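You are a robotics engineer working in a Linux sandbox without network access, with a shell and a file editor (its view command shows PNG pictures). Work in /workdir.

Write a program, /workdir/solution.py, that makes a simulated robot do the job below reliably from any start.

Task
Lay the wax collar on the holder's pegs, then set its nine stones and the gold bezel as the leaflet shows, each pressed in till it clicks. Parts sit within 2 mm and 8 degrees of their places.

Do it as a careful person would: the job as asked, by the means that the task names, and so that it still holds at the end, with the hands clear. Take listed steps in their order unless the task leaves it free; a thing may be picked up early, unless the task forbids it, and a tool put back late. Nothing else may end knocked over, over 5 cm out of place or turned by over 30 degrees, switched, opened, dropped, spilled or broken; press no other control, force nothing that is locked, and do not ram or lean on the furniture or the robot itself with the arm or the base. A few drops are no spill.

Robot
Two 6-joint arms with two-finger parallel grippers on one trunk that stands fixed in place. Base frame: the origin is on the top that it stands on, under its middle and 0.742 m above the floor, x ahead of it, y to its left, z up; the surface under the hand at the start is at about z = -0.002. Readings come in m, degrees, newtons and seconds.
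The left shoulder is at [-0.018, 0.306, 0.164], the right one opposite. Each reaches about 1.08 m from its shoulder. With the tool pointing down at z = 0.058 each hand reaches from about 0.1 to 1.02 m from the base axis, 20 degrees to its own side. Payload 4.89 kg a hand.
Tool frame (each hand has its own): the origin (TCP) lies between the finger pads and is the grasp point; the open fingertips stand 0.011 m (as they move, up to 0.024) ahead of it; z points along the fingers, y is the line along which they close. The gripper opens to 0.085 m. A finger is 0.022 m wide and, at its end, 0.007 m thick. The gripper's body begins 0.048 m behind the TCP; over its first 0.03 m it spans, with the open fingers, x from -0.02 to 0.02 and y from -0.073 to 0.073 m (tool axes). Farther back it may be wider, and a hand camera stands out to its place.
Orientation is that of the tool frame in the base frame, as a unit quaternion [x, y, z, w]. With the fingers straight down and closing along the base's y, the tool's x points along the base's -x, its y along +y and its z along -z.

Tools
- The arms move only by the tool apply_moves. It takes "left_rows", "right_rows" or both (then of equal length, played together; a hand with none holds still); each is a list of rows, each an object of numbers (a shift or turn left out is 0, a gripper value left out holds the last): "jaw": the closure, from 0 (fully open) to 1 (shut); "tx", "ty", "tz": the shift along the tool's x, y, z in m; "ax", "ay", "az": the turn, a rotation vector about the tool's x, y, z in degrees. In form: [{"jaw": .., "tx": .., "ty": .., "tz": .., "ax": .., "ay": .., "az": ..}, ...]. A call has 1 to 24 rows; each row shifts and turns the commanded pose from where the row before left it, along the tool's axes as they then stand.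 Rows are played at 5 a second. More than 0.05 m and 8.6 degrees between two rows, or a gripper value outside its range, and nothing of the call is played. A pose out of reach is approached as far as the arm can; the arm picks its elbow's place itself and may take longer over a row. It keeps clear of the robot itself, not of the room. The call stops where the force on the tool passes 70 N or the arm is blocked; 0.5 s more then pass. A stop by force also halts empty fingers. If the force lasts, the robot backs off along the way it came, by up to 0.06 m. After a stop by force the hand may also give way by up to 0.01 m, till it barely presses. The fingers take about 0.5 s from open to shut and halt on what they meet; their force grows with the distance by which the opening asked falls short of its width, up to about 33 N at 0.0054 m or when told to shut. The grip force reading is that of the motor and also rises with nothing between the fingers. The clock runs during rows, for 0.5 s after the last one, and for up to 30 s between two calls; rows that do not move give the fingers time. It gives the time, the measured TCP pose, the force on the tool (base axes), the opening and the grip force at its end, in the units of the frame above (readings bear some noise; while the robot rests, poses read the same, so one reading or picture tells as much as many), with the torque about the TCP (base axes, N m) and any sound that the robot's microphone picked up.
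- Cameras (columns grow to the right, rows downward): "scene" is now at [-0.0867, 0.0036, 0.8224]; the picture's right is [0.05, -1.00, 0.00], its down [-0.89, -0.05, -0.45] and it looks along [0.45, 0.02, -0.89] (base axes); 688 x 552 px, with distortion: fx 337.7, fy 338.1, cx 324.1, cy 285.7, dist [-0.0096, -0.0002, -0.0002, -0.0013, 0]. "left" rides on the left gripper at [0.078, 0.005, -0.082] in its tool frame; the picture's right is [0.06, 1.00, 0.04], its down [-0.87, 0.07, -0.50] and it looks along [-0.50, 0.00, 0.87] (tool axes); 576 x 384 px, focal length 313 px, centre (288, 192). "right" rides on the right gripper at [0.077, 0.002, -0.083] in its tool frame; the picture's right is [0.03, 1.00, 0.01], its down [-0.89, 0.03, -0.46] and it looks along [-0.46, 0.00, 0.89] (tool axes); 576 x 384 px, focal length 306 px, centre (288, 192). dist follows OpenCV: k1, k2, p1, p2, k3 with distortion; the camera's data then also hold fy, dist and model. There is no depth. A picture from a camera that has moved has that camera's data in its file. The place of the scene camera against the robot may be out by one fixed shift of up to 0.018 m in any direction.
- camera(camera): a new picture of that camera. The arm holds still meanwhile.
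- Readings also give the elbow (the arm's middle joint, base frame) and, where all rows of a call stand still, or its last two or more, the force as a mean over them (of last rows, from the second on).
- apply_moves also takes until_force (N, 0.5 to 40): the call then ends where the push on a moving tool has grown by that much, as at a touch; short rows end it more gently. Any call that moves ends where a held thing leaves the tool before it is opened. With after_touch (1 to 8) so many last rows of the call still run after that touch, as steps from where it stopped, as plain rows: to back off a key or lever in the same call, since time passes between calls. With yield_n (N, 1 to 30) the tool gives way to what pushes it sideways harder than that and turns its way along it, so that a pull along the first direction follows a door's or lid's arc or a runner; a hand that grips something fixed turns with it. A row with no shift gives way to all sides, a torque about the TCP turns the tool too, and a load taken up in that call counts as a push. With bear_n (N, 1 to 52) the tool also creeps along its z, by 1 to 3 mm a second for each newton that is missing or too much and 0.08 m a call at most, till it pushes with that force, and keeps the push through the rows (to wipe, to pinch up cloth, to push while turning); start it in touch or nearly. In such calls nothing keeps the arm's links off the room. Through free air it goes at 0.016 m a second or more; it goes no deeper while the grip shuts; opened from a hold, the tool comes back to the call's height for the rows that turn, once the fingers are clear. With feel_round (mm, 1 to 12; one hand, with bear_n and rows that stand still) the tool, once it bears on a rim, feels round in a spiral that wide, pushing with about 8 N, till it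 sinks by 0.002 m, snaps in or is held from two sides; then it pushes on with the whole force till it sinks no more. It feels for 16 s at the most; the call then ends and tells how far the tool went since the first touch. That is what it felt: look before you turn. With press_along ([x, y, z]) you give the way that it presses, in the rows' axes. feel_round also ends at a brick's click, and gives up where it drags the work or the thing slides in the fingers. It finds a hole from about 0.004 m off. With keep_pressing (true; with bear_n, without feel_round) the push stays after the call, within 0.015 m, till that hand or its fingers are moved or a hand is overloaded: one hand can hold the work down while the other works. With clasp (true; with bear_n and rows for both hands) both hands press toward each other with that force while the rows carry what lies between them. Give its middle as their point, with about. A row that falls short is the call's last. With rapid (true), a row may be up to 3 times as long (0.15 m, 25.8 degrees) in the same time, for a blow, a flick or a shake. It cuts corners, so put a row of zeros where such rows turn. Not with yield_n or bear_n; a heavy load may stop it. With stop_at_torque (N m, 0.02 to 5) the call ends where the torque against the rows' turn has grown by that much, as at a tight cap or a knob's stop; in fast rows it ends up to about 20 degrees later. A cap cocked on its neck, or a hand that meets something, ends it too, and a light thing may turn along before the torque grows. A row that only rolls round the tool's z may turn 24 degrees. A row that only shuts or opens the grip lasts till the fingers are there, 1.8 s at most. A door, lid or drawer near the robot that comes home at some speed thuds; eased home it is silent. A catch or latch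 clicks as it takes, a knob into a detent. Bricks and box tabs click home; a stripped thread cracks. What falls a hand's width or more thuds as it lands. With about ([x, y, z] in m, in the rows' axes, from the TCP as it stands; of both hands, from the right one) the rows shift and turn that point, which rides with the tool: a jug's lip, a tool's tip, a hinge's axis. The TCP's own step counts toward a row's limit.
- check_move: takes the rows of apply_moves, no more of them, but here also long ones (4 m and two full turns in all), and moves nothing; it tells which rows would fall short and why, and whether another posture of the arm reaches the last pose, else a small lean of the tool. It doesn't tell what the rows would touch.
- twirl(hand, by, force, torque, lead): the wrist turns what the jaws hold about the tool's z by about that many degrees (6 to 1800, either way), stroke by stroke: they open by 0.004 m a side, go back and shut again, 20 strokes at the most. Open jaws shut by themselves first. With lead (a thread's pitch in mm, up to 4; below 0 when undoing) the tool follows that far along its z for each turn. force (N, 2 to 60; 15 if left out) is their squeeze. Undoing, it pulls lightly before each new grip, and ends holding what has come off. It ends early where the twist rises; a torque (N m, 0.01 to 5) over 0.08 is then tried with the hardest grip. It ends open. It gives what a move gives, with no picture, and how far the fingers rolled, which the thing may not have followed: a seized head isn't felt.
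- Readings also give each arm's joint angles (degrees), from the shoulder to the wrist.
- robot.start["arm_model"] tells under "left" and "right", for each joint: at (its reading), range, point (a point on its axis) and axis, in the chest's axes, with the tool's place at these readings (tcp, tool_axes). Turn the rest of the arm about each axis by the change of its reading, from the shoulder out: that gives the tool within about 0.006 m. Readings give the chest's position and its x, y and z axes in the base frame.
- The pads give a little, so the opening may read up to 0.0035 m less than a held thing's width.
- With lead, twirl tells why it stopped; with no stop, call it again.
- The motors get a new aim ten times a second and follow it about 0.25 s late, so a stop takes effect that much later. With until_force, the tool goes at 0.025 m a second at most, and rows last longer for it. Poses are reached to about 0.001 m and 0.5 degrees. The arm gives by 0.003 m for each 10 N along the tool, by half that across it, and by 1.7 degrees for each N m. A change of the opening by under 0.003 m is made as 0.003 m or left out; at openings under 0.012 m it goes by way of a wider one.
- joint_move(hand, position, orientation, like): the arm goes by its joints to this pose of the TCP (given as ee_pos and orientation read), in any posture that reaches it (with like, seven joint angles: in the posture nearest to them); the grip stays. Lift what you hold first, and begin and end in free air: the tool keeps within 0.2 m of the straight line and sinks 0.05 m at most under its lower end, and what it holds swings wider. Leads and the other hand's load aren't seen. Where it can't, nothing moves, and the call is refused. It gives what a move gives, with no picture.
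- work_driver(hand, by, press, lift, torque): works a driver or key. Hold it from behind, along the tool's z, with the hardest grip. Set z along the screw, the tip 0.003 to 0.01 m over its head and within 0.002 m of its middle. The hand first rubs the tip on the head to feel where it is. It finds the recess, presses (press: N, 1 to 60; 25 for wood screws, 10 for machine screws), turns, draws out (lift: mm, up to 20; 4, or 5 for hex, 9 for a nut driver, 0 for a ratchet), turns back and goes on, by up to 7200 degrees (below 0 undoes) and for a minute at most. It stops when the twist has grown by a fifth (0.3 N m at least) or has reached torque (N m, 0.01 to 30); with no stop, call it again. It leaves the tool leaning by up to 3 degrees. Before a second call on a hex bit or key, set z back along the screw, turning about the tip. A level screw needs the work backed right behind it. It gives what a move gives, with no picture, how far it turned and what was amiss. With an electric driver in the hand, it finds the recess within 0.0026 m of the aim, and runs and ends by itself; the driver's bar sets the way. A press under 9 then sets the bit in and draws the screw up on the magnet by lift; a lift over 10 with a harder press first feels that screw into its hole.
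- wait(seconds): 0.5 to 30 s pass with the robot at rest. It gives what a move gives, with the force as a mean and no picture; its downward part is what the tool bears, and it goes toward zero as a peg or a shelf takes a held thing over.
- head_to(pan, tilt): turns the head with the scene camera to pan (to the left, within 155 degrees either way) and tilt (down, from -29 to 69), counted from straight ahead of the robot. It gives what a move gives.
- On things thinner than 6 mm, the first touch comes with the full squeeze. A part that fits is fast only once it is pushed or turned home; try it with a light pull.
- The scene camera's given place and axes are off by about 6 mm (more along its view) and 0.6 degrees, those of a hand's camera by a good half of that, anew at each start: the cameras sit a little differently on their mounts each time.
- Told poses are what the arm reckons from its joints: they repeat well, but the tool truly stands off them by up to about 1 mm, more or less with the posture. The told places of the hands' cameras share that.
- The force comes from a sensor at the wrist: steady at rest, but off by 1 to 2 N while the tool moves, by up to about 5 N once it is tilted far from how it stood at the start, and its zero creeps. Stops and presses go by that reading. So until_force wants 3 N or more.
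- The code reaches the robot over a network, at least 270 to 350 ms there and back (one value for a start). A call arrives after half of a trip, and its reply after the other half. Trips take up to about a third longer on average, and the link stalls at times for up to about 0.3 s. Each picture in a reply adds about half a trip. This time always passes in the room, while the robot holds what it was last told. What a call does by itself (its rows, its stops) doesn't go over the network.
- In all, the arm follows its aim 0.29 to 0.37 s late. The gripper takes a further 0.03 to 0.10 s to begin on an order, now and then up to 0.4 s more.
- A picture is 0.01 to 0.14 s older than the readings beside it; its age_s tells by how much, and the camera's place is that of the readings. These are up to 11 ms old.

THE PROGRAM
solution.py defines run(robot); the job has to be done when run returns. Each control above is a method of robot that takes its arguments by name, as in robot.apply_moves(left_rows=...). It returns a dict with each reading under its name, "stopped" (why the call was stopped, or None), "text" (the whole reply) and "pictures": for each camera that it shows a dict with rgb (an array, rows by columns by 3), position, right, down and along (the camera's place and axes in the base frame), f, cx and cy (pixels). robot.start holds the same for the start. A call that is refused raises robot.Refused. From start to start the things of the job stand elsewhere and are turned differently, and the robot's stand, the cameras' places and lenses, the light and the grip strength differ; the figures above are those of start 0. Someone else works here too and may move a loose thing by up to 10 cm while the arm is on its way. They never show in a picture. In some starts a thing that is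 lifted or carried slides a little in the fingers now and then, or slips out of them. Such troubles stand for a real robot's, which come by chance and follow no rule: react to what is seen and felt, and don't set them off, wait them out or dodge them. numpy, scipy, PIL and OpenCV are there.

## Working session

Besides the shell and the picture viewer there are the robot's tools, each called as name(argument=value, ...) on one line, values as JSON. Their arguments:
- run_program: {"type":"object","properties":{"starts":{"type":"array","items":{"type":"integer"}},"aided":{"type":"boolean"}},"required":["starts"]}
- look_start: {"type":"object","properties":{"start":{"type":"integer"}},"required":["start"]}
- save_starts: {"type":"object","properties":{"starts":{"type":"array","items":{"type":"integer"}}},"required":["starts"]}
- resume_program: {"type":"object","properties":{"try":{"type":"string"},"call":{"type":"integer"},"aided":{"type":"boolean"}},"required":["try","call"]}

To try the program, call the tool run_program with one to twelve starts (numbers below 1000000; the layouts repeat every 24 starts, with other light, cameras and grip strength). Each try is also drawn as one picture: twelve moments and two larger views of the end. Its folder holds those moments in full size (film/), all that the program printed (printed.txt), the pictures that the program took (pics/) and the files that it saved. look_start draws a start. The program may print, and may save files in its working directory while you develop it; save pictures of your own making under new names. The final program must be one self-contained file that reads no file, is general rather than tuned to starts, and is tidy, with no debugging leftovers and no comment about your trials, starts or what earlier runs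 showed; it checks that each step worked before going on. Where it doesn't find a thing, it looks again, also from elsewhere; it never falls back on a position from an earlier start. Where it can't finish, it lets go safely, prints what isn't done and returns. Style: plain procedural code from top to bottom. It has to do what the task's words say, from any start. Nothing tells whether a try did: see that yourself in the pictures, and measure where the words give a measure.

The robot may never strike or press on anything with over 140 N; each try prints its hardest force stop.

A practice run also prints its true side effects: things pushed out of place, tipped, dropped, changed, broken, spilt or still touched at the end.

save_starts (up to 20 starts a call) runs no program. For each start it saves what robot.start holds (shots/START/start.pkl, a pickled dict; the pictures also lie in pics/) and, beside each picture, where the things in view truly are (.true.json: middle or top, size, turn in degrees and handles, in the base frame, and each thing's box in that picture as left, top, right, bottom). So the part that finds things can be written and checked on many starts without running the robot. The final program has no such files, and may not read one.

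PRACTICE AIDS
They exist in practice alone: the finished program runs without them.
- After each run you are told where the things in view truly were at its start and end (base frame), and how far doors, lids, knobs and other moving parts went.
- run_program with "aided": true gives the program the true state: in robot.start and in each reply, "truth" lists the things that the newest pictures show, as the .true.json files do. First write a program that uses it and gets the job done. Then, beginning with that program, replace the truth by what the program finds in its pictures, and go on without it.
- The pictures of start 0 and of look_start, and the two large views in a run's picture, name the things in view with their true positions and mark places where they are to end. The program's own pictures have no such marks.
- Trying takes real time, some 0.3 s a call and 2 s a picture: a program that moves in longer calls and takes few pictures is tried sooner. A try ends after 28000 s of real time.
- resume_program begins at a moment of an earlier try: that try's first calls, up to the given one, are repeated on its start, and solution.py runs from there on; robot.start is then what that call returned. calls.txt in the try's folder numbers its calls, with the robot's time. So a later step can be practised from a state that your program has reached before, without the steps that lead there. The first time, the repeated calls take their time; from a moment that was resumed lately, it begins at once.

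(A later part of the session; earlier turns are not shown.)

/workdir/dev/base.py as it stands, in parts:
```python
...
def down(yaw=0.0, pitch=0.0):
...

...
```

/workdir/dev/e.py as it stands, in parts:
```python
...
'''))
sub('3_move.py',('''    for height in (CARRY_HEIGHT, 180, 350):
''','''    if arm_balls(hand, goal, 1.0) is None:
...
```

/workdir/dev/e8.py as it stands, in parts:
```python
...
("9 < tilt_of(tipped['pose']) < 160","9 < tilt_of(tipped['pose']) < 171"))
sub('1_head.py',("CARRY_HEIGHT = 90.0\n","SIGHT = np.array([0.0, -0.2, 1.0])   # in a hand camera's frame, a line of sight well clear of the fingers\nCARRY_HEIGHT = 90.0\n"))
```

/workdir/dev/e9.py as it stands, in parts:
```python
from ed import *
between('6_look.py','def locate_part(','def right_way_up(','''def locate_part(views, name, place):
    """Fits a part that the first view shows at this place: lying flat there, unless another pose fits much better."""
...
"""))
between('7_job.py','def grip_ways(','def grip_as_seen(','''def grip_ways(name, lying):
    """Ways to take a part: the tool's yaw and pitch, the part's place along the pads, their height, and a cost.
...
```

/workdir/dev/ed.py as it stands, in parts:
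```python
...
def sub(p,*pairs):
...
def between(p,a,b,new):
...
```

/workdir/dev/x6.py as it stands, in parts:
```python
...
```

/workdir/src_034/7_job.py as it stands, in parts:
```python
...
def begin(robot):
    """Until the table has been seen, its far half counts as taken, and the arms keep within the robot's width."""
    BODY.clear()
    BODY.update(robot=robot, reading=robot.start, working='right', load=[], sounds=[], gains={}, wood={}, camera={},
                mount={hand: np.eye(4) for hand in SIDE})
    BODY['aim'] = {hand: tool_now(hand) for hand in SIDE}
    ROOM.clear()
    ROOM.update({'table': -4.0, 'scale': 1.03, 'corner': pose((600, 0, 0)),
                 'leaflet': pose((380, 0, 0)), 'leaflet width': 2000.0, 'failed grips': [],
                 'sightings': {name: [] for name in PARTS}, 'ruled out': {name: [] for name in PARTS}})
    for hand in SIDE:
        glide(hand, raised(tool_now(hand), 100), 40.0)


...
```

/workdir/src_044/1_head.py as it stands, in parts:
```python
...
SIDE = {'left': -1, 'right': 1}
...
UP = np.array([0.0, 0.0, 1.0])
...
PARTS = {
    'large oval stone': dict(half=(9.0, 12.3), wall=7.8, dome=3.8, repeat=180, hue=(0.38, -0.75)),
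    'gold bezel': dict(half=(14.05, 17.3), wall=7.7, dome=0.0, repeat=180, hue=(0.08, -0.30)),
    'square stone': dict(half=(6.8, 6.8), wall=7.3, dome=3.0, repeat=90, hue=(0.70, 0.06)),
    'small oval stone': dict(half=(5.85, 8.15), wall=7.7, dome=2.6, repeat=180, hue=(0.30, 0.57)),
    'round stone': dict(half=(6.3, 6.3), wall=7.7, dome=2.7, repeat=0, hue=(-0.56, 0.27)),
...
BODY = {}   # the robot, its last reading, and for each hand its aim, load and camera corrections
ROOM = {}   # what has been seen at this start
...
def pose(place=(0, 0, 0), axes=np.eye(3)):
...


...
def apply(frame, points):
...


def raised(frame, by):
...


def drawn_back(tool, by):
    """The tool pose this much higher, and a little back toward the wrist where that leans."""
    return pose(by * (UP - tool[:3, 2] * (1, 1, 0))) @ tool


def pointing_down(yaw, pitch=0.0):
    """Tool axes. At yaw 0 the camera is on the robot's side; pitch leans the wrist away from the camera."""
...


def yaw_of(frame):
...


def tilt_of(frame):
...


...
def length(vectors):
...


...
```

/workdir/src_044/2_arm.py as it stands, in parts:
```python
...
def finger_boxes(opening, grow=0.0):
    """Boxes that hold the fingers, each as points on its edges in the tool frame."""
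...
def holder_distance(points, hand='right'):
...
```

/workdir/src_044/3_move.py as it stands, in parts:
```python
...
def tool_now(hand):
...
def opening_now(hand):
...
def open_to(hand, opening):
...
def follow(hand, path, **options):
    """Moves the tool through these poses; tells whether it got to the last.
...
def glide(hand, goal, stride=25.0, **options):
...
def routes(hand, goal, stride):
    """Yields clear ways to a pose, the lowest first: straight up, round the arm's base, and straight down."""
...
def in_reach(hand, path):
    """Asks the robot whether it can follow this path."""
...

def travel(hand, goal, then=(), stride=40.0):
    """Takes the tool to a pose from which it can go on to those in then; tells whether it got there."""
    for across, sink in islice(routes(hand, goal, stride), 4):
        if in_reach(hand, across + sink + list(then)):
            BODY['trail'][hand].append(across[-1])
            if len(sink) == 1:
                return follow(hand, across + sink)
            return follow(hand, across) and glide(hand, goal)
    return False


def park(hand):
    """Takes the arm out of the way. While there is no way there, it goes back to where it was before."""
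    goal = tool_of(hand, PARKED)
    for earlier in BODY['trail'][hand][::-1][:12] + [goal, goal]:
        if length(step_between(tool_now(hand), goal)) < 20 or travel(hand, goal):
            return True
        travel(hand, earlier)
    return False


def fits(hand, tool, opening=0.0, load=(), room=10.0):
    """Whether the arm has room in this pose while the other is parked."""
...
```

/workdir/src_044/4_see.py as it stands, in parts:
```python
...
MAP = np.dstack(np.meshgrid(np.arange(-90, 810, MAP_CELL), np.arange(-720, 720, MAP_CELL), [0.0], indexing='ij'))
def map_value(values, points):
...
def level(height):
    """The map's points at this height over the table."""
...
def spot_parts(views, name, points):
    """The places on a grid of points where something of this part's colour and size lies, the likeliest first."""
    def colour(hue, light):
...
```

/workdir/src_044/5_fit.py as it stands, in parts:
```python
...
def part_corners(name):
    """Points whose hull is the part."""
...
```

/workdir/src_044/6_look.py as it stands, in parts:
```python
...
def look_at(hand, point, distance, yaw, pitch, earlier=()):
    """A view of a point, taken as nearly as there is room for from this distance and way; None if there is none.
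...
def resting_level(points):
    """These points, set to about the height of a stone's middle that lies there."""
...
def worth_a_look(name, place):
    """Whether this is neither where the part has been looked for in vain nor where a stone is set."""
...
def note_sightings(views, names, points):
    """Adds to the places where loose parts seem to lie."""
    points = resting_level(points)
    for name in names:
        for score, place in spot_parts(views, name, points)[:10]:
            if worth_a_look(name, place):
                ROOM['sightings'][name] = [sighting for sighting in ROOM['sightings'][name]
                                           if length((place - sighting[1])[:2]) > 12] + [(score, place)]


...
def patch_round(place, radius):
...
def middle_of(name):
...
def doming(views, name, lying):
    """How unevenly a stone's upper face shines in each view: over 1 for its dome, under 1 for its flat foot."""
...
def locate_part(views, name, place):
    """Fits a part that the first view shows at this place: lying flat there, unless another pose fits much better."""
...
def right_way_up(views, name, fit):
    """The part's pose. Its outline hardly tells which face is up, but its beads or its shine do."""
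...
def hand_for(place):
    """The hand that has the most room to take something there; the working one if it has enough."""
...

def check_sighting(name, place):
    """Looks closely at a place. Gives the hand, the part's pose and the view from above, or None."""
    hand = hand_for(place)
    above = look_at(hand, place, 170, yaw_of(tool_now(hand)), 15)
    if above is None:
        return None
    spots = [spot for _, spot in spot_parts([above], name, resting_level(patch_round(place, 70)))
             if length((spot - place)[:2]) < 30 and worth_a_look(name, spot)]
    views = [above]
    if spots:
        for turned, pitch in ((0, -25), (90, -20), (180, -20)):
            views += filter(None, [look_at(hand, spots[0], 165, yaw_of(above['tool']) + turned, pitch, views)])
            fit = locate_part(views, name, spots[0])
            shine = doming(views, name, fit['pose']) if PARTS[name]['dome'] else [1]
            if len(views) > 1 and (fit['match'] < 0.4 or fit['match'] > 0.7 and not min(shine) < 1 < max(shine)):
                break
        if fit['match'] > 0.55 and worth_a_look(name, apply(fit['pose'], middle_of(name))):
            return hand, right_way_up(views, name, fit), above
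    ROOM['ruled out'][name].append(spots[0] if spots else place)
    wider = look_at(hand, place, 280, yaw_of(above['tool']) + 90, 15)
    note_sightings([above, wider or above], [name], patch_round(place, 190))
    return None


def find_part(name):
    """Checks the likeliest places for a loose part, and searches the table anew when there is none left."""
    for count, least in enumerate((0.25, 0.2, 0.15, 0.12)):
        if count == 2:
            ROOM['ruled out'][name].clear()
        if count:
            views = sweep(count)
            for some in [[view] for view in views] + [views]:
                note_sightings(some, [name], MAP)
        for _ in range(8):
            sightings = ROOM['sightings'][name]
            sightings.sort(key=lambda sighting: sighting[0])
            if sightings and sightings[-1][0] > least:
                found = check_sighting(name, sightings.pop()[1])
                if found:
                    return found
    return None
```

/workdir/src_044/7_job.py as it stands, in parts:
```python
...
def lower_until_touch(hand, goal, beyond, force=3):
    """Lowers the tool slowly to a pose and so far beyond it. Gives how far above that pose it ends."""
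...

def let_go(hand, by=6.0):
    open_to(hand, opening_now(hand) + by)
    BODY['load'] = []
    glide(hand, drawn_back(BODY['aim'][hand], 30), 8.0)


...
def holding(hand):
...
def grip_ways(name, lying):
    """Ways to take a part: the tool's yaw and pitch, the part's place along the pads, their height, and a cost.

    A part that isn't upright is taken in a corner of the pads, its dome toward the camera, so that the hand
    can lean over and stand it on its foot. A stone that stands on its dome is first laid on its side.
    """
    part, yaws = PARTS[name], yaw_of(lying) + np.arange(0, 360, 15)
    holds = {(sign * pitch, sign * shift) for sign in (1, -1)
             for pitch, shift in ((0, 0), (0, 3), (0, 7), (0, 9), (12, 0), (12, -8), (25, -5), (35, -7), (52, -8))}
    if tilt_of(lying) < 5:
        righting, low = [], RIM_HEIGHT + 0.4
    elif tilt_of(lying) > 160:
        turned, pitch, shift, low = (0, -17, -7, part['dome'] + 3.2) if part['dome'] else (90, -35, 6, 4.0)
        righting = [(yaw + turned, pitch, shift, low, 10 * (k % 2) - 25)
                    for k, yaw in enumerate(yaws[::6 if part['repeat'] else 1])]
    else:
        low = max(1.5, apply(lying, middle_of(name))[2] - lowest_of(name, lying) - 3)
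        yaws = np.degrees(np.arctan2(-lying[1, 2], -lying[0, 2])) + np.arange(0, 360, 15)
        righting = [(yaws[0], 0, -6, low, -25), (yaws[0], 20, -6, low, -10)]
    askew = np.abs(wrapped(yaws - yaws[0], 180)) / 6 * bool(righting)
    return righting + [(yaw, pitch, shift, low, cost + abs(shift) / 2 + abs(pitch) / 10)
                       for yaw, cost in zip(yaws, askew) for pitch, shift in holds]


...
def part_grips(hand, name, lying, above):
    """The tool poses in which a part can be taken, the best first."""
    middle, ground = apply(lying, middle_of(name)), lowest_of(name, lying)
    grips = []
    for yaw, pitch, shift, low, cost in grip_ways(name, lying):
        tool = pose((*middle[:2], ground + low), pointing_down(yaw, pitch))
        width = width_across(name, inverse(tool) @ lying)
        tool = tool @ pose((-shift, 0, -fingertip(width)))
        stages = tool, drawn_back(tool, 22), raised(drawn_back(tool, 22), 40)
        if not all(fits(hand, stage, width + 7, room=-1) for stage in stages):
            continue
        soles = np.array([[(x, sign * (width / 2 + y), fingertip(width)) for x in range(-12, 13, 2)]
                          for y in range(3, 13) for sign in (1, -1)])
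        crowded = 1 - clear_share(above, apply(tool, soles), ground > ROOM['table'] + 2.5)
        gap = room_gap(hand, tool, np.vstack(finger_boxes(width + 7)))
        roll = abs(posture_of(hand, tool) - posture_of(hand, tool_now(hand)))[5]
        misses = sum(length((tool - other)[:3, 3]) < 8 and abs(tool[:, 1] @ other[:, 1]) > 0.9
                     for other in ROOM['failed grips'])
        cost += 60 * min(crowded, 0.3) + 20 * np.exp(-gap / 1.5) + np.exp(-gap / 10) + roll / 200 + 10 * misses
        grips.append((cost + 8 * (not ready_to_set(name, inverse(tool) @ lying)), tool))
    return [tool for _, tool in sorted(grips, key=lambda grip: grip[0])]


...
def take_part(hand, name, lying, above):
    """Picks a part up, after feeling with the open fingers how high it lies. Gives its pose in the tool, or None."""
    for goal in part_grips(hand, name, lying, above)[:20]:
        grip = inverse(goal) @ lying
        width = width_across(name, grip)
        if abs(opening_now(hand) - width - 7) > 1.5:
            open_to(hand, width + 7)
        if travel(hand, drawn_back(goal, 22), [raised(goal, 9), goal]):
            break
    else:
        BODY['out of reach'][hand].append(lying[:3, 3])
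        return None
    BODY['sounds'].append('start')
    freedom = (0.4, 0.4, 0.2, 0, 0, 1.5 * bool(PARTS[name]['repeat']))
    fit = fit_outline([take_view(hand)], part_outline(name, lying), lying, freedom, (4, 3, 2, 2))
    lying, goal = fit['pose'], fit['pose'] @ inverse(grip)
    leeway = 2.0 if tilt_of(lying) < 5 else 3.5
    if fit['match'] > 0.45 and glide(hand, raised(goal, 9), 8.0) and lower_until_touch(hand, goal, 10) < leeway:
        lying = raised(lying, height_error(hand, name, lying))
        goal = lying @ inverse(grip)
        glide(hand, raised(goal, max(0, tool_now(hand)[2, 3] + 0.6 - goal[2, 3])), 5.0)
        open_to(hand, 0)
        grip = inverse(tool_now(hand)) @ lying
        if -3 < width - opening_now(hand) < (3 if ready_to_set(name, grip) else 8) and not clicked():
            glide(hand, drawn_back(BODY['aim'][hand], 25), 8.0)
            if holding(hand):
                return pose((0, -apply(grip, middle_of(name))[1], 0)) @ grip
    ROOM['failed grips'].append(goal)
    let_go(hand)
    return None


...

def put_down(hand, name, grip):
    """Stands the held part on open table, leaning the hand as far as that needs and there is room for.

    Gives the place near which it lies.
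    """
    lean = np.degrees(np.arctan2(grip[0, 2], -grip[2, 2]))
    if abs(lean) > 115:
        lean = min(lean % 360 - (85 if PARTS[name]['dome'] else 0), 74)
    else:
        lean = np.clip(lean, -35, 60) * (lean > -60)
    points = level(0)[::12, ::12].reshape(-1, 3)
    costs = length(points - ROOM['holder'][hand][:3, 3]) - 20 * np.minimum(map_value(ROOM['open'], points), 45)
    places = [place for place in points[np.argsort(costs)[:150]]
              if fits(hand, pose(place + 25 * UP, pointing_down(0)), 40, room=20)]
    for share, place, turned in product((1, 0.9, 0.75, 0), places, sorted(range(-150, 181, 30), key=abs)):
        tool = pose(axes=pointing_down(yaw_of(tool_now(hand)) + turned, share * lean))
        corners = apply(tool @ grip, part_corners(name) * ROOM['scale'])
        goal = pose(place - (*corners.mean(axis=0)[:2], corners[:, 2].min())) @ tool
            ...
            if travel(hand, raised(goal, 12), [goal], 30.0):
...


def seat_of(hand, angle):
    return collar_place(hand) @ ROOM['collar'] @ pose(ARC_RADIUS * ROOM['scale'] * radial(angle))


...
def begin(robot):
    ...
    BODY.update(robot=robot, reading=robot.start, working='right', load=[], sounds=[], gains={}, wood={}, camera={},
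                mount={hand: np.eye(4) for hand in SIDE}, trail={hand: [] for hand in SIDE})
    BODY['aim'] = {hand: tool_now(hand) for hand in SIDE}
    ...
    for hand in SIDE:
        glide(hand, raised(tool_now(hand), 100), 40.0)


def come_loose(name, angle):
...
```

```bash
cd /workdir/dev && cat > e50.py <<'E'
from ed import *
between('3_move.py','def travel(','def park(','''def travel(hand, goal, then=(), stride=40.0):
    """Takes the tool to a pose from which it can go on to those in then; tells whether it got there.

    Where there is no way, the tool first goes back up the way it came down.
    """
    for across, sink in islice(routes(hand, goal, stride), 4):
        if in_reach(hand, across + sink + list(then)):
            BODY['trail'][hand].append(across[-1])
            if len(sink) == 1:
                return follow(hand, across + sink)
            return follow(hand, across) and glide(hand, goal)
    above = BODY['trail'][hand][-1]
    back = (above - tool_now(hand))[:3, 3]
    if length(back) > 10 and length(back[:2]) < 60 and back[2] > 0 and glide(hand, above, until_force=20):
        return travel(hand, goal, then, stride)
    return False


''')
sub('7_job.py',
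('''def let_go(hand, by=6.0):
    open_to(hand, opening_now(hand) + by)
    BODY['load'] = []
    glide(hand, drawn_back(BODY['aim'][hand], 30), 8.0)
''','''def let_go(hand, by=6.0, then=None):
    """Opens the fingers by this much, and takes the tool to the pose in then or else straight up."""
    open_to(hand, opening_now(hand) + by)
    BODY['load'] = []
    glide(hand, raised(BODY['aim'][hand], 30) if then is None else then, 8.0)
'''),
('''    ROOM['failed grips'].append(goal)
    let_go(hand)
''','''    ROOM['failed grips'].append(goal)
    let_go(hand, then=drawn_back(goal))
'''),
('''stages = tool, drawn_back(tool, 22), raised(drawn_back(tool, 22), 40)''','''stages = tool, drawn_back(tool), raised(drawn_back(tool), 40)'''),
('''travel(hand, drawn_back(goal, 22), [''','''travel(hand, drawn_back(goal), ['''),
('''drawn_back(BODY['aim'][hand], 25)''','''drawn_back(BODY['aim'][hand])'''),
('''        righting = [(yaws[0], 0, -6, low, -25), (yaws[0], 20, -6, low, -10)]
''','''        righting = [(yaws[0], 0, -6, low, -25), (yaws[0], 20, -6, low, -10)]
        if tilt_of(lying) > 115:
            righting.append((yaws[0], -25, -7, low, -32))
'''),
('''mount={hand: np.eye(4) for hand in SIDE}, trail={hand: [] for hand in SIDE})''','''mount={hand: np.eye(4) for hand in SIDE})'''),
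('''        glide(hand, raised(tool_now(hand), 100), 40.0)
''','''        glide(hand, raised(tool_now(hand), 100), 40.0)
    BODY['trail'] = {hand: [tool_now(hand)] for hand in SIDE}
'''),
)
sub('1_head.py',('''def drawn_back(tool, by):
    """The tool pose this much higher, and a little back toward the wrist where that leans."""
    return pose(by * (UP - tool[:3, 2] * (1, 1, 0))) @ tool
''','''def drawn_back(tool):
    """The tool pose a little higher, and a little back toward the wrist where that leans."""
    return pose(22 * (UP - tool[:3, 2] * (1, 1, 0))) @ tool
'''))
between('7_job.py','def put_down(','def seat_of(','''def righting_lean(name, grip):
    """How far the hand leans over to stand the held part on its foot, or on its side where the foot is too far."""
    lean = np.degrees(np.arctan2(grip[0, 2], -grip[2, 2]))
    if abs(lean) > 118:
        return min(lean % 360 - (85 if PARTS[name]['dome'] else 0), 74)
    return np.clip(lean, -35, max(60, lean - 44)) * (lean > -60)


def over_open_table(tool):
    """Whether nothing lies on the table wherever the gripper comes near it in this pose."""
    underside = [(-42, y, z) for y in (-25, 25) for z in range(-210, -89, 30)]
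    points = apply(tool, np.vstack(finger_boxes(40) + [underside]))
    return (map_value(ROOM['open'], points[points[:, 2] < ROOM['table'] + 28]) > 18).all()


def mark_taken(place, radius):
    ROOM['open'] = np.clip(length((MAP - place)[..., :2]) - radius, 0, ROOM['open'])


def put_down(hand, name, grip):
    """Stands the held part on open table, leaning the hand as far as that needs and there is room for.

    Gives the place near which it lies.
    """
    lean, yaw = righting_lean(name, grip), yaw_of(tool_now(hand))
    points = level(0)[::12, ::12].reshape(-1, 3)
    costs = length(points - ROOM['holder'][hand][:3, 3]) - 20 * np.minimum(map_value(ROOM['open'], points), 45)
    places = [place for place in points[np.argsort(costs)[:150]]
              if fits(hand, pose(place + 25 * UP, pointing_down(0)), 40, room=20)]
    for share, place, turned in product((1, 0.9, 0.75, 0), places, sorted(range(-150, 181, 30), key=abs)):
        tool = pose(axes=pointing_down(yaw + turned, share * lean))
        corners = apply(tool @ grip, part_corners(name) * ROOM['scale'])
        goal = pose(place - (*corners.mean(axis=0)[:2], corners[:, 2].min())) @ tool
        if not (over_open_table(goal) and fits(hand, goal, 40, room=4) and fits(hand, raised(goal, 40), 40, room=14)):
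            continue
        if travel(hand, raised(goal, 40), [goal], 30.0):
            if glide(hand, raised(goal, 10), until_force=10) and lower_until_touch(hand, goal, 3, force=5) < 8:
                let_go(hand, 8.0)
                mark_taken(place, 0)
                return place + 5 * UP
            glide(hand, raised(goal, 40))
            mark_taken(place, 20)
        if not holding(hand):
            return resting_level(tool_now(hand)[:3, 3])
    raise RuntimeError(f'there is no room to put the {name} down')


''')
between('6_look.py','def check_sighting(','def find_part(','''def check_sighting(name, place):
    """Looks closely at a place. Gives the hand, the part's pose and the view from above, or None."""
    def spots_in(view):
        return [spot for _, spot in spot_parts([view], name, resting_level(patch_round(place, 70)))
                if length((spot - place)[:2]) < 30 and worth_a_look(name, spot)]

    hand = hand_for(place)
    above = look_at(hand, place, 170, yaw_of(tool_now(hand)), 15)
    if above is None:
        return None
    views, spots, yaw = [above], spots_in(above), yaw_of(above['tool'])
    if not spots:
        # From above, a flat face may mirror the lamp and show none of its colour.
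        views[:0] = filter(None, [look_at(hand, place, 170, yaw + 45, -15, views)])
        spots = spots_in(views[0])
    if spots:
        for turned, pitch in ((0, -25), (90, -20), (180, -20)):
            views += filter(None, [look_at(hand, spots[0], 165, yaw + turned, pitch, views)])
            fit = locate_part(views, name, spots[0])
            shine = doming(views, name, fit['pose']) if PARTS[name]['dome'] else [1]
            if len(views) > 1 and (fit['match'] < 0.4 or fit['match'] > 0.7 and not min(shine) < 1 < max(shine)):
                break
        if fit['match'] > 0.55 and worth_a_look(name, apply(fit['pose'], middle_of(name))):
            return hand, right_way_up(views, name, fit), above
    ROOM['ruled out'][name].append(spots[0] if spots else place)
    wider = look_at(hand, place, 280, yaw + 90, 15)
    for view in filter(None, (wider, views[0])):
        note_sightings([view], [name], patch_round(place, 190))
    return None


''')
sub('6_look.py',('''    """Adds to the places where loose parts seem to lie."""
    points = resting_level(points)
    for name in names:
        for score, place in spot_parts(views, name, points)[:10]:
            if worth_a_look(name, place):
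''','''    """Adds to the places where loose parts seem to lie. What looks white on the holder is mostly glare."""
    points = resting_level(points)
    for name in names:
        for score, place in spot_parts(views, name, points)[:12]:
            if PARTS[name]['hue'] is None and holder_distance(place) < 8:
                score = min(score, 0.3 + score / 10)
            if worth_a_look(name, place):
'''))
E
python e50.py && python build.py x6.py; cat w1.py
```

```text
1695 lines
from ds import *
ims=[]
for run,ns,pl,true in (('044_start140',(474,478),(194.6,-220.8,0),(187,-291)),('044_start133',(535,544),(296.8,26.5,0),(463,11)),('044_start133',(603,631),None,(463,11)),('044_start140',(532,560),None,(187,-291))):
    V=[v for v in runviews(run) if ns[0]<=v['n']<ns[1]];name='small round stone';ROOM['ruled out'][name]=[];ROOM['sightings'][name]=[];ROOM['set'].pop((name,-68.8))
    if pl: V=[V[0],V[-1]];note_sightings(V,[name],patch_round(pl,190))
    else:
        for some in [[v] for v in V]+[V]: note_sightings(some,[name],MAP)
    S=sorted(ROOM['sightings'][name],key=lambda s:-s[0]);k=[i for i,s in enumerate(S) if length(s[1][:2]-true)<10]
    print(run,ns,len(S),k,[round(S[i][0],2) for i in k],[round(s[0],2) for s in S[:14]])
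    for s in S[:9]+[S[i] for i in k[:1]]:
        v=V[-1] if pl else max(V,key=lambda v:colours_at(v,s[1][None])[1][0]*colours_at(v,s[1][None])[2][0])
        ims.append(crop(v,s[1],24,150,'%.2f'%s[0]))
mont(ims,'../view/a.png',10,1)
```

```bash
cd /workdir/dev && cat > e51.py <<'E'
from ed import *
sub('6_look.py',('''    wider = look_at(hand, place, 280, yaw + 90, 15)
    for view in filter(None, (wider, views[0])):
        note_sightings([view], [name], patch_round(place, 190))
''','''    views += filter(None, [look_at(hand, place, 280, yaw + 90, 15)])
    note_sightings(views, [name], patch_round(place, 190))
'''))
sub('7_job.py',('goal, 3, force=5)','goal, 4, force=5)'))
E
python e51.py && python build.py x6.py; cat dig.py
```

```text
1694 lines
"""one line per attempt"""
import re,sys,glob
def go(d):
    out=[];cur=''
    for l in open(d+'/trace.txt'):
        m=re.match(r' *(\d+) +(\w+)\((.*?)\)(?: -> (.*?))?(?: \| (.*))?$',l.rstrip())
        if not m: continue
        n,f,a,r,st=m.groups();r=r or '';st=st or ''
        if ') -> ' in l: a=l[l.index('(')+1:l.index(') -> ')];r=l[l.index(') -> ')+5:].split(' | ')[0].strip()
        snd=''.join(' *'+s.upper() for s in ('snap','pop','thud','crack','click') if ' '+s in st)
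        mt=re.search(r'match:([0-9.]+)',r)
        if f in('set_part','lay_collar','measure_holder','check_seats'): out.append(cur);cur='%s %s'%(n,a.replace(' stone','')[:16] if f=='set_part' else f[:8]+' '+a[:1])
        elif f=='drop': cur+=' DROP'+n
        elif f=='sweep': cur+=' SWEEP'
        elif f=='check_sighting': cur+=' [%s'%(r[1:2].upper() if r!='None' else '-')
        elif f=='locate_part': cur+=' f'+mt[1][1:]+('' if ' t0.0' in r else '/T'+re.search(r' t(\d+)',r)[1])
        elif f=='fit_outline': cur+=' '+mt[1][1:]+(' s'+re.search(r'scale:(\S+)',r)[1]+' '+r[7:r.index(' t0')] if 'holder' in a else '')
        elif f=='take_part': cur+=' take'+(r.split(' y')[0]+'>'+('t'+r.split(' t')[1][:-3] if float(r.split(' t')[1][:-1])>2 else '') if r!='None' else '-FAIL')
        elif f=='lower_until_touch': cur+=' h'+'%.1f'%float(r or 99)
        elif f=='grip_as_seen':
            d_=float(r[1:].split()[0])-float(a[a.index('<')+1:].split()[0]) if r.startswith('<') else 99
            if abs(d_)>.1: cur+=' SLID%.1f'%d_
        elif f=='push': cur+=' p'
        elif f=='feel_for_seat': cur+=' FEEL'
        elif f in('press_home','put_down','carry_collar','take_collar','grip_lightly','locate_collar'): cur+=' '+{'press_home':'top','put_down':'PUTDOWN','carry_collar':'carry'+a[0],'grip_lightly':'light','take_collar':'take'+a[0],'locate_collar':'loc'+a[0]}[f]+('-FAIL' if r in('False','None') else '')
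        elif f=='put_in_seat': cur+=' seat'+('-FAIL' if r=='False' else '')
        elif f=='travel' and r=='False': cur+=' X' if not cur.endswith('X') else 'X'
        if 'limit' in st or 'blocked' in st: cur+=' !STOP%s'%n
        if 'left the' in st or 'leaves' in st or 'slip' in st: cur+=' !LOST%s'%n
        cur+=snd
    print('==',d);print('\n'.join(x for x in out+[cur] if x.strip()!='SWEEP' and (ALL or re.search(r'FAIL|FEEL|PUT|SLID|POP|X|!|SWEEP|\[-|/T|THUD|CRACK|top',x))))
ALL='-a' in sys.argv
for a in sys.argv[1:]:
    for d in sorted(glob.glob('/workdir/runs/'+a),key=lambda d:int(d.split('start')[-1])): go(d)
```

run_program(starts=[131,133,135,138,139,140,111,107,144,145], aided=true)

```text
start 131: the program ran to its end; ended at 1206 s after 587 calls; force stops 0; side effects: none; picture: runs/045_start131/film.png
truly, at the start (base frame, m): large oval stone middle [0.464, -0.355, 0.005], turned -93.0 degrees; square stone middle [0.309, -0.27, 0.01], turned -132.0 degrees; square stone middle [0.126, -0.018, 0.004], turned -44.0 degrees; small oval stone middle [0.387, -0.1, 0.004], turned -59.0 degrees; round stone middle [0.373, -0.352, 0.007], turned 22.0 degrees; round stone middle [0.396, -0.023, 0.004], turned -64.0 degrees; small round stone middle [0.49, -0.18, 0.004], turned -140.0 degrees; small round stone middle [0.106, -0.299, 0.004], turned 10.0 degrees; beaded bezel middle [0.173, -0.068, 0.003], turned 104.0 degrees; leaflet middle [0.552, 0.075, 0.134], turned -82.0 degrees; shellac jar middle [0.623, -0.362, 0.051], turned -40.0 degrees; stone sorting board middle [0.299, -0.253, 0.002], turned -90.0 degrees; talc jar middle [0.662, -0.701, 0.051], turned -52.0 degrees
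truly, at the end (base frame, m): wax collar model middle [0.294, 0.016, 0.031], turned -87.0 degrees; large oval stone middle [0.262, 0.014, 0.037], turned -87.0 degrees; square stone middle [0.269, -0.017, 0.037], turned -176.0 degrees; square stone middle [0.266, 0.045, 0.037], turned -87.0 degrees; small oval stone middle [0.283, -0.039, 0.037], turned -88.0 degrees; small oval stone middle [0.277, 0.069, 0.037], turned 94.0 degrees; round stone middle [0.301, -0.056, 0.037], turned 11.0 degrees; round stone middle [0.294, 0.088, 0.037], turned -6.0 degrees; small round stone middle [0.322, -0.067, 0.037], turned -38.0 degrees; small round stone middle [0.314, 0.1, 0.037], turned -25.0 degrees; beaded bezel middle [0.262, 0.014, 0.035], turned 92.0 degrees; leaflet middle [0.552, 0.075, 0.134], turned -82.0 degrees; model rest middle [0.151, 0.214, 0.006], turned -115.0 degrees; stone sorting board middle [0.299, -0.253, 0.002], turned -90.0 degrees
The collar is laid and all parts are in.
VERDICT ok [2.2 0.  0. ]
calls 587 pictures 99 snaps 10 clock 1205.6 cpu 76

start 133: the program ran to its end; ended at 1707 s after 793 calls; force stops 0; side effects: none; picture: runs/045_start133/film.png
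truly, at the start (base frame, m): wax collar model middle [0.214, 0.294, 0.01], turned -84.0 degrees; large oval stone middle [0.136, 0.017, -0.001], turned -108.0 degrees; square stone middle [0.352, -0.134, -0.002], turned 158.0 degrees; square stone middle [0.185, 0.023, -0.002], turned 116.0 degrees; small oval stone middle [0.114, -0.108, -0.002], turned 81.0 degrees; small oval stone middle [0.204, -0.045, -0.002], turned -146.0 degrees; round stone middle [0.229, -0.139, -0.002], turned -129.0 degrees; round stone middle [0.393, -0.127, -0.002], turned 11.0 degrees; small round stone middle [0.217, -0.107, -0.002], turned -148.0 degrees; small round stone middle [0.431, -0.238, -0.002], turned 139.0 degrees; beaded bezel middle [0.588, -0.233, -0.003], turned -123.0 degrees; leaflet middle [0.559, 0.042, 0.118], turned -77.0 degrees; shellac jar middle [0.652, -0.377, 0.041], turned -133.0 degrees; stone sorting board middle [0.321, -0.278, -0.004], turned -94.0 degrees
truly, at the end (base frame, m): wax collar model middle [0.303, 0.014, 0.025], turned -89.0 degrees; large oval stone middle [0.27, 0.013, 0.032], turned -90.0 degrees; square stone middle [0.275, 0.045, 0.031], turned -179.0 degrees; square stone middle [0.276, -0.019, 0.031], turned 0.0 degrees; small oval stone middle [0.288, 0.069, 0.031], turned -90.0 degrees; small oval stone middle [0.29, -0.042, 0.031], turned -89.0 degrees; round stone middle [0.306, 0.088, 0.031], turned -72.0 degrees; round stone middle [0.309, -0.06, 0.031], turned 50.0 degrees; small round stone middle [0.327, 0.1, 0.031], turned -51.0 degrees; small round stone middle [0.33, -0.072, 0.031], turned -92.0 degrees; beaded bezel middle [0.27, 0.013, 0.03], turned 91.0 degrees; leaflet middle [0.559, 0.042, 0.118], turned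 -77.0 degrees; model rest middle [0.216, 0.297, -0.001], turned -96.0 degrees; stone sorting board middle [0.321, -0.278, -0.004], turned -94.0 degrees
The collar is laid and all parts are in.
VERDICT ok [1.  0.2 0. ]
calls 793 pictures 137 snaps 10 clock 1706.0 cpu 118

start 135: the program ran to its end; ended at 1961 s after 934 calls; force stops 1, the hardest at 103 N; side effects: none; picture: runs/045_start135/film.png
truly, at the start (base frame, m): wax collar model middle [0.188, 0.187, 0.017], turned -119.0 degrees; large oval stone middle [0.111, -0.168, 0.006], turned 82.0 degrees; square stone middle [0.359, -0.372, 0.011], turned 35.0 degrees; square stone middle [0.458, -0.241, 0.005], turned 126.0 degrees; small oval stone middle [0.464, -0.3, 0.011], turned -100.0 degrees; round stone middle [0.339, -0.536, 0.005], turned 36.0 degrees; beaded bezel middle [0.48, -0.505, 0.004], turned 87.0 degrees; leaflet middle [0.508, 0.056, 0.127], turned -81.0 degrees; rubber pad middle [0.445, -0.916, 0.016], turned -92.0 degrees; double mould frame middle [0.291, -1.057, 0.009], turned -136.0 degrees; rubber bed middle [0.51, -1.016, 0.006], turned -88.0 degrees
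truly, at the end (base frame, m): wax collar model middle [0.324, -0.085, 0.032], turned -85.0 degrees; large oval stone middle [0.292, -0.088, 0.038], turned 95.0 degrees; square stone middle [0.295, -0.057, 0.038], turned 5.0 degrees; square stone middle [0.3, -0.119, 0.038], turned 94.0 degrees; small oval stone middle [0.305, -0.032, 0.038], turned 95.0 degrees; small oval stone middle [0.314, -0.141, 0.038], turned -85.0 degrees; round stone middle [0.322, -0.013, 0.038], turned 43.0 degrees; round stone middle [0.333, -0.157, 0.038], turned 143.0 degrees; small round stone middle [0.341, 0.0, 0.038], turned -150.0 degrees; small round stone middle [0.355, -0.167, 0.038], turned -47.0 degrees; beaded bezel middle [0.292, -0.088, 0.036], turned -85.0 degrees; leaflet middle [0.508, 0.056, 0.127], turned -81.0 degrees; stone sorting board middle [0.401, -0.368, 0.003], turned -92.0 degrees; model rest middle [0.188, 0.188, 0.007], turned -119.0 degrees
The collar is laid and all parts are in.
VERDICT [('small round stone', -68.8, [3.0, 1.0, 0.0])] [2.1 1.1 0. ]
calls 934 pictures 172 snaps 10 clock 1959.9 cpu 161

start 138: the program ran to its end; ended at 1397 s after 708 calls; force stops 0; side effects: none; picture: runs/045_start138/film.png
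truly, at the start (base frame, m): wax collar model middle [0.321, 0.337, 0.015], turned -93.0 degrees; large oval stone middle [0.46, -0.252, 0.004], turned 45.0 degrees; square stone middle [0.366, -0.02, 0.004], turned -86.0 degrees; square stone middle [0.378, -0.331, 0.004], turned -127.0 degrees; small oval stone middle [0.097, -0.242, 0.004], turned -164.0 degrees; small oval stone middle [0.115, 0.107, 0.004], turned 9.0 degrees; beaded bezel middle [0.444, -0.196, 0.002], turned -83.0 degrees; shellac jar middle [0.613, -0.364, 0.048], turned -46.0 degrees; leaflet middle [0.523, 0.099, 0.13], turned -101.0 degrees; talc jar middle [0.568, -0.671, 0.048], turned -70.0 degrees; stone sorting board middle [0.281, -0.208, 0.001], turned -101.0 degrees
truly, at the end (base frame, m): wax collar model middle [0.262, 0.045, 0.031], turned -93.0 degrees; large oval stone middle [0.228, 0.047, 0.038], turned 87.0 degrees; square stone middle [0.232, 0.014, 0.037], turned -3.0 degrees; square stone middle [0.236, 0.079, 0.037], turned -2.0 degrees; small oval stone middle [0.25, 0.102, 0.037], turned -93.0 degrees; small oval stone middle [0.244, -0.011, 0.037], turned -94.0 degrees; round stone middle [0.262, -0.03, 0.037], turned 81.0 degrees; round stone middle [0.269, 0.12, 0.037], turned 19.0 degrees; small round stone middle [0.291, 0.131, 0.037], turned -25.0 degrees; small round stone middle [0.283, -0.043, 0.037], turned -59.0 degrees; beaded bezel middle [0.228, 0.047, 0.036], turned -93.0 degrees; leaflet middle [0.523, 0.099, 0.13], turned -101.0 degrees; model rest middle [0.318, 0.337, 0.005], turned -93.0 degrees; stone sorting board middle [0.281, -0.208, 0.001], turned -101.0 degrees
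The collar is laid and all parts are in.
VERDICT ok [1.5 0.1 0. ]
calls 708 pictures 127 snaps 10 clock 1395.9 cpu 103

start 139: the program ran to its end; ended at 1209 s after 595 calls; force stops 1, the hardest at 70 N; side effects: none; picture: runs/045_start139/film.png
truly, at the start (base frame, m): wax collar model middle [0.233, 0.314, 0.01], turned -88.0 degrees; large oval stone middle [0.437, -0.337, -0.001], turned -168.0 degrees; square stone middle [0.285, -0.259, 0.005], turned 178.0 degrees; square stone middle [0.504, -0.204, -0.001], turned 62.0 degrees; small oval stone middle [0.361, -0.3, 0.005], turned -99.0 degrees; round stone middle [0.42, -0.416, -0.001], turned -141.0 degrees; round stone middle [0.323, -0.422, -0.001], turned 43.0 degrees; small round stone middle [0.513, -0.273, -0.001], turned 17.0 degrees; small round stone middle [0.429, -0.239, -0.001], turned -4.0 degrees; beaded bezel middle [0.381, -0.125, -0.003], turned 69.0 degrees; leaflet middle [0.517, 0.087, 0.127], turned -83.0 degrees; shellac jar middle [0.635, -0.362, 0.045], turned -149.0 degrees; stone sorting board middle [0.318, -0.242, -0.004], turned -94.0 degrees; talc jar middle [0.654, -0.732, 0.045], turned -141.0 degrees
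truly, at the end (base frame, m): wax collar model middle [0.272, 0.005, 0.026], turned -86.0 degrees; large oval stone middle [0.24, 0.003, 0.032], turned -87.0 degrees; square stone middle [0.243, 0.034, 0.031], turned -176.0 degrees; square stone middle [0.247, -0.028, 0.031], turned 94.0 degrees; small oval stone middle [0.254, 0.058, 0.031], turned -85.0 degrees; small oval stone middle [0.262, -0.051, 0.031], turned -85.0 degrees; round stone middle [0.281, -0.067, 0.031], turned 12.0 degrees; round stone middle [0.271, 0.077, 0.031], turned -108.0 degrees; small round stone middle [0.291, 0.09, 0.031], turned -110.0 degrees; small round stone middle [0.302, -0.077, 0.031], turned 114.0 degrees; beaded bezel middle [0.24, 0.003, 0.03], turned 94.0 degrees; leaflet middle [0.517, 0.087, 0.127], turned -83.0 degrees; stone sorting board middle [0.318, -0.242, -0.004], turned -94.0 degrees; model rest middle [0.229, 0.315, 0.0], turned -85.0 degrees
The collar is laid and all parts are in.
VERDICT ok [1.5 0.1 0. ]
calls 595 pictures 105 snaps 10 clock 1208.8 cpu 76

start 140: the program ran to its end; ended at 1322 s after 632 calls; force stops 0; side effects: none; picture: runs/045_start140/film.png
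truly, at the start (base frame, m): wax collar model middle [0.229, 0.268, 0.002], turned 106.0 degrees; large oval stone middle [0.41, -0.068, -0.004], turned -88.0 degrees; square stone middle [0.196, -0.059, -0.004], turned 24.0 degrees; square stone middle [0.332, -0.33, 0.002], turned 37.0 degrees; small oval stone middle [0.425, 0.122, -0.004], turned 64.0 degrees; small oval stone middle [0.192, -0.367, -0.004], turned -153.0 degrees; round stone middle [0.369, -0.305, 0.002], turned -55.0 degrees; round stone middle [0.336, -0.132, -0.004], turned 175.0 degrees; small round stone middle [0.169, -0.247, -0.004], turned 102.0 degrees; small round stone middle [0.082, -0.076, -0.004], turned 50.0 degrees; beaded bezel middle [0.432, 0.041, -0.006], turned 134.0 degrees; leaflet middle [0.581, 0.058, 0.116], turned -92.0 degrees; shellac jar middle [0.667, -0.424, 0.037], turned -142.0 degrees; stone sorting board middle [0.303, -0.283, -0.007], turned -84.0 degrees
truly, at the end (base frame, m): wax collar model middle [0.294, 0.027, 0.023], turned -87.0 degrees; large oval stone middle [0.26, 0.026, 0.03], turned -90.0 degrees; square stone middle [0.267, -0.006, 0.029], turned -87.0 degrees; square stone middle [0.264, 0.058, 0.029], turned -87.0 degrees; small oval stone middle [0.282, -0.03, 0.029], turned 93.0 degrees; small oval stone middle [0.276, 0.083, 0.029], turned 92.0 degrees; round stone middle [0.301, -0.047, 0.029], turned 167.0 degrees; round stone middle [0.294, 0.102, 0.029], turned 154.0 degrees; small round stone middle [0.314, 0.115, 0.029], turned 112.0 degrees; small round stone middle [0.323, -0.058, 0.029], turned -44.0 degrees; beaded bezel middle [0.26, 0.026, 0.028], turned 93.0 degrees; leaflet middle [0.581, 0.058, 0.116], turned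 -92.0 degrees; model rest middle [0.189, 0.231, -0.003], turned -47.0 degrees; stone sorting board middle [0.303, -0.283, -0.007], turned -84.0 degrees
The collar is laid and all parts are in.
VERDICT ok [1.8 0.1 0. ]
calls 632 pictures 95 snaps 11 clock 1321.3 cpu 74

start 111: the program ran to its end; ended at 2463 s after 1198 calls; force stops 1, the hardest at 70 N; side effects: shellac jar tipped; shellac jar was pushed out of place; picture: runs/045_start111/film.png
truly, at the start (base frame, m): wax collar model middle [0.188, 0.187, 0.017], turned -119.0 degrees; large oval stone middle [0.111, -0.168, 0.006], turned 82.0 degrees; square stone middle [0.359, -0.372, 0.011], turned 35.0 degrees; square stone middle [0.458, -0.241, 0.005], turned 126.0 degrees; small oval stone middle [0.331, -0.228, 0.006], turned -102.0 degrees; small oval stone middle [0.464, -0.3, 0.011], turned -100.0 degrees; round stone middle [0.339, -0.536, 0.005], turned 36.0 degrees; round stone middle [0.403, -0.366, 0.011], turned 113.0 degrees; small round stone middle [0.331, -0.376, 0.011], turned -180.0 degrees; small round stone middle [0.281, -0.258, 0.005], turned -106.0 degrees; beaded bezel middle [0.48, -0.505, 0.004], turned 87.0 degrees; leaflet middle [0.508, 0.056, 0.127], turned -81.0 degrees; shellac jar middle [0.682, -0.52, 0.053], turned -139.0 degrees; talc jar middle [0.694, -0.792, 0.053], turned -60.0 degrees; rubber pad middle [0.445, -0.916, 0.016], turned -92.0 degrees; wooden block middle [0.445, -0.916, 0.006], turned -92.0 degrees
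truly, at the end (base frame, m): wax collar model middle [0.324, -0.084, 0.032], turned -86.0 degrees; large oval stone middle [0.292, -0.087, 0.038], turned 94.0 degrees; square stone middle [0.3, -0.117, 0.038], turned 94.0 degrees; square stone middle [0.295, -0.056, 0.038], turned -175.0 degrees; small oval stone middle [0.306, -0.031, 0.038], turned -86.0 degrees; small oval stone middle [0.315, -0.14, 0.038], turned -87.0 degrees; round stone middle [0.322, -0.012, 0.038], turned -68.0 degrees; round stone middle [0.334, -0.156, 0.038], turned 37.0 degrees; small round stone middle [0.355, -0.166, 0.038], turned 164.0 degrees; small round stone middle [0.342, 0.001, 0.038], turned -50.0 degrees; beaded bezel middle [0.292, -0.087, 0.036], turned 94.0 degrees; leaflet middle [0.508, 0.056, 0.127], turned -81.0 degrees; stone sorting board middle [0.401, -0.367, 0.003], turned -92.0 degrees; model rest middle [0.188, 0.188, 0.007], turned -119.0 degrees
The collar is laid and all parts are in.
VERDICT ok [2.1 0.6 0. ]
calls 1198 pictures 251 snaps 11 clock 2462.7 cpu 208

start 107: the program ran to its end; ended at 1218 s after 591 calls; force stops 0; side effects: none; picture: runs/045_start107/film.png
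truly, at the start (base frame, m): wax collar model middle [0.15, 0.21, 0.016], turned -96.0 degrees; large oval stone middle [0.464, -0.355, 0.005], turned -93.0 degrees; square stone middle [0.309, -0.27, 0.01], turned -132.0 degrees; small oval stone middle [0.387, -0.1, 0.004], turned -59.0 degrees; small oval stone middle [0.278, -0.449, 0.004], turned 110.0 degrees; round stone middle [0.371, -0.354, 0.007], turned 24.0 degrees; round stone middle [0.396, -0.023, 0.004], turned -64.0 degrees; small round stone middle [0.49, -0.18, 0.004], turned -140.0 degrees; leaflet middle [0.552, 0.075, 0.134], turned -82.0 degrees; shellac jar middle [0.623, -0.362, 0.051], turned -40.0 degrees; talc jar middle [0.662, -0.701, 0.051], turned -52.0 degrees; stone sorting board middle [0.299, -0.253, 0.002], turned -90.0 degrees
truly, at the end (base frame, m): wax collar model middle [0.294, 0.016, 0.031], turned -87.0 degrees; large oval stone middle [0.262, 0.014, 0.037], turned -87.0 degrees; square stone middle [0.266, 0.045, 0.037], turned 93.0 degrees; square stone middle [0.269, -0.016, 0.037], turned -87.0 degrees; small oval stone middle [0.283, -0.039, 0.037], turned -87.0 degrees; small oval stone middle [0.277, 0.069, 0.037], turned 92.0 degrees; round stone middle [0.301, -0.056, 0.037], turned -135.0 degrees; round stone middle [0.294, 0.088, 0.037], turned 34.0 degrees; small round stone middle [0.322, -0.066, 0.037], turned -68.0 degrees; small round stone middle [0.314, 0.101, 0.037], turned -25.0 degrees; beaded bezel middle [0.262, 0.014, 0.035], turned 93.0 degrees; leaflet middle [0.552, 0.075, 0.134], turned -82.0 degrees; stone sorting board middle [0.299, -0.253, 0.002], turned -90.0 degrees; model rest middle [0.155, 0.214, 0.006], turned -115.0 degrees
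The collar is laid and all parts are in.
VERDICT ok [1.4 0.  0. ]
calls 591 pictures 100 snaps 10 clock 1217.6 cpu 80

start 144: the program ran to its end; ended at 1318 s after 651 calls; force stops 0; side effects: none; picture: runs/045_start144/film.png
truly, at the start (base frame, m): wax collar model middle [0.194, 0.22, 0.015], turned -87.0 degrees; large oval stone middle [0.338, -0.301, 0.01], turned 32.0 degrees; square stone middle [0.198, -0.231, 0.003], turned -154.0 degrees; square stone middle [0.449, -0.284, 0.003], turned -54.0 degrees; small oval stone middle [0.209, -0.11, 0.003], turned 107.0 degrees; small oval stone middle [0.128, -0.207, 0.003], turned -35.0 degrees; round stone middle [0.421, -0.243, 0.003], turned -153.0 degrees; small round stone middle [0.152, -0.044, 0.003], turned 163.0 degrees; small round stone middle [0.429, -0.12, 0.003], turned -3.0 degrees; beaded bezel middle [0.564, -0.302, 0.002], turned 96.0 degrees; shellac jar middle [0.619, -0.39, 0.049], turned -99.0 degrees; leaflet middle [0.527, 0.138, 0.13], turned -97.0 degrees; talc jar middle [0.638, -0.782, 0.049], turned -63.0 degrees; stone sorting board middle [0.318, -0.275, 0.001], turned -84.0 degrees
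truly, at the end (base frame, m): wax collar model middle [0.302, 0.011, 0.029], turned -89.0 degrees; large oval stone middle [0.271, 0.011, 0.036], turned 91.0 degrees; square stone middle [0.276, 0.041, 0.035], turned -89.0 degrees; square stone middle [0.277, -0.02, 0.035], turned 1.0 degrees; small oval stone middle [0.288, 0.064, 0.035], turned -90.0 degrees; small oval stone middle [0.29, -0.042, 0.035], turned -89.0 degrees; round stone middle [0.305, 0.082, 0.035], turned 110.0 degrees; round stone middle [0.307, -0.059, 0.035], turned 64.0 degrees; small round stone middle [0.325, 0.093, 0.035], turned -2.0 degrees; small round stone middle [0.328, -0.07, 0.035], turned -68.0 degrees; beaded bezel middle [0.271, 0.011, 0.034], turned 90.0 degrees; leaflet middle [0.527, 0.138, 0.13], turned -97.0 degrees; model rest middle [0.191, 0.224, 0.005], turned -101.0 degrees; stone sorting board middle [0.318, -0.275, 0.001], turned -84.0 degrees
The collar is laid and all parts are in.
VERDICT ok [2.1 0.2 0. ]
calls 651 pictures 111 snaps 10 clock 1317.1 cpu 84

start 145: the program ran to its end; ended at 1057 s after 548 calls; force stops 0; side effects: none; picture: runs/045_start145/film.png
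truly, at the start (base frame, m): wax collar model middle [0.23, 0.419, 0.015], turned -44.0 degrees; large oval stone middle [0.338, -0.035, 0.003], turned 125.0 degrees; square stone middle [0.362, -0.231, 0.008], turned 180.0 degrees; square stone middle [0.258, 0.282, 0.003], turned -4.0 degrees; small oval stone middle [0.429, -0.288, 0.003], turned 123.0 degrees; small oval stone middle [0.109, -0.128, 0.003], turned -92.0 degrees; round stone middle [0.32, -0.124, 0.008], turned -19.0 degrees; round stone middle [0.419, -0.016, 0.003], turned -154.0 degrees; small round stone middle [0.403, -0.119, 0.003], turned 135.0 degrees; small round stone middle [0.16, 0.08, 0.003], turned -103.0 degrees; beaded bezel middle [0.403, -0.355, 0.001], turned -123.0 degrees; leaflet middle [0.571, 0.193, 0.141], turned -85.0 degrees; shellac jar middle [0.674, -0.338, 0.049], turned -64.0 degrees; talc jar middle [0.697, -0.667, 0.049], turned -138.0 degrees
truly, at the end (base frame, m): wax collar model middle [0.275, 0.105, 0.029], turned -86.0 degrees; large oval stone middle [0.243, 0.103, 0.035], turned 94.0 degrees; square stone middle [0.251, 0.073, 0.035], turned -86.0 degrees; square stone middle [0.246, 0.134, 0.035], turned 94.0 degrees; small oval stone middle [0.257, 0.158, 0.035], turned 95.0 degrees; small oval stone middle [0.265, 0.051, 0.035], turned -86.0 degrees; round stone middle [0.283, 0.035, 0.035], turned 24.0 degrees; round stone middle [0.273, 0.176, 0.035], turned -49.0 degrees; small round stone middle [0.293, 0.189, 0.035], turned 160.0 degrees; small round stone middle [0.304, 0.025, 0.035], turned -166.0 degrees; beaded bezel middle [0.243, 0.103, 0.033], turned -86.0 degrees; leaflet middle [0.571, 0.193, 0.141], turned -85.0 degrees; stone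 sorting board middle [0.301, -0.171, 0.0], turned -91.0 degrees; model rest middle [0.226, 0.426, 0.004], turned -67.0 degrees
The collar is laid and all parts are in.
VERDICT ok [1.9 0.2 0. ]
calls 548 pictures 99 snaps 10 clock 1056.3 cpu 77
```

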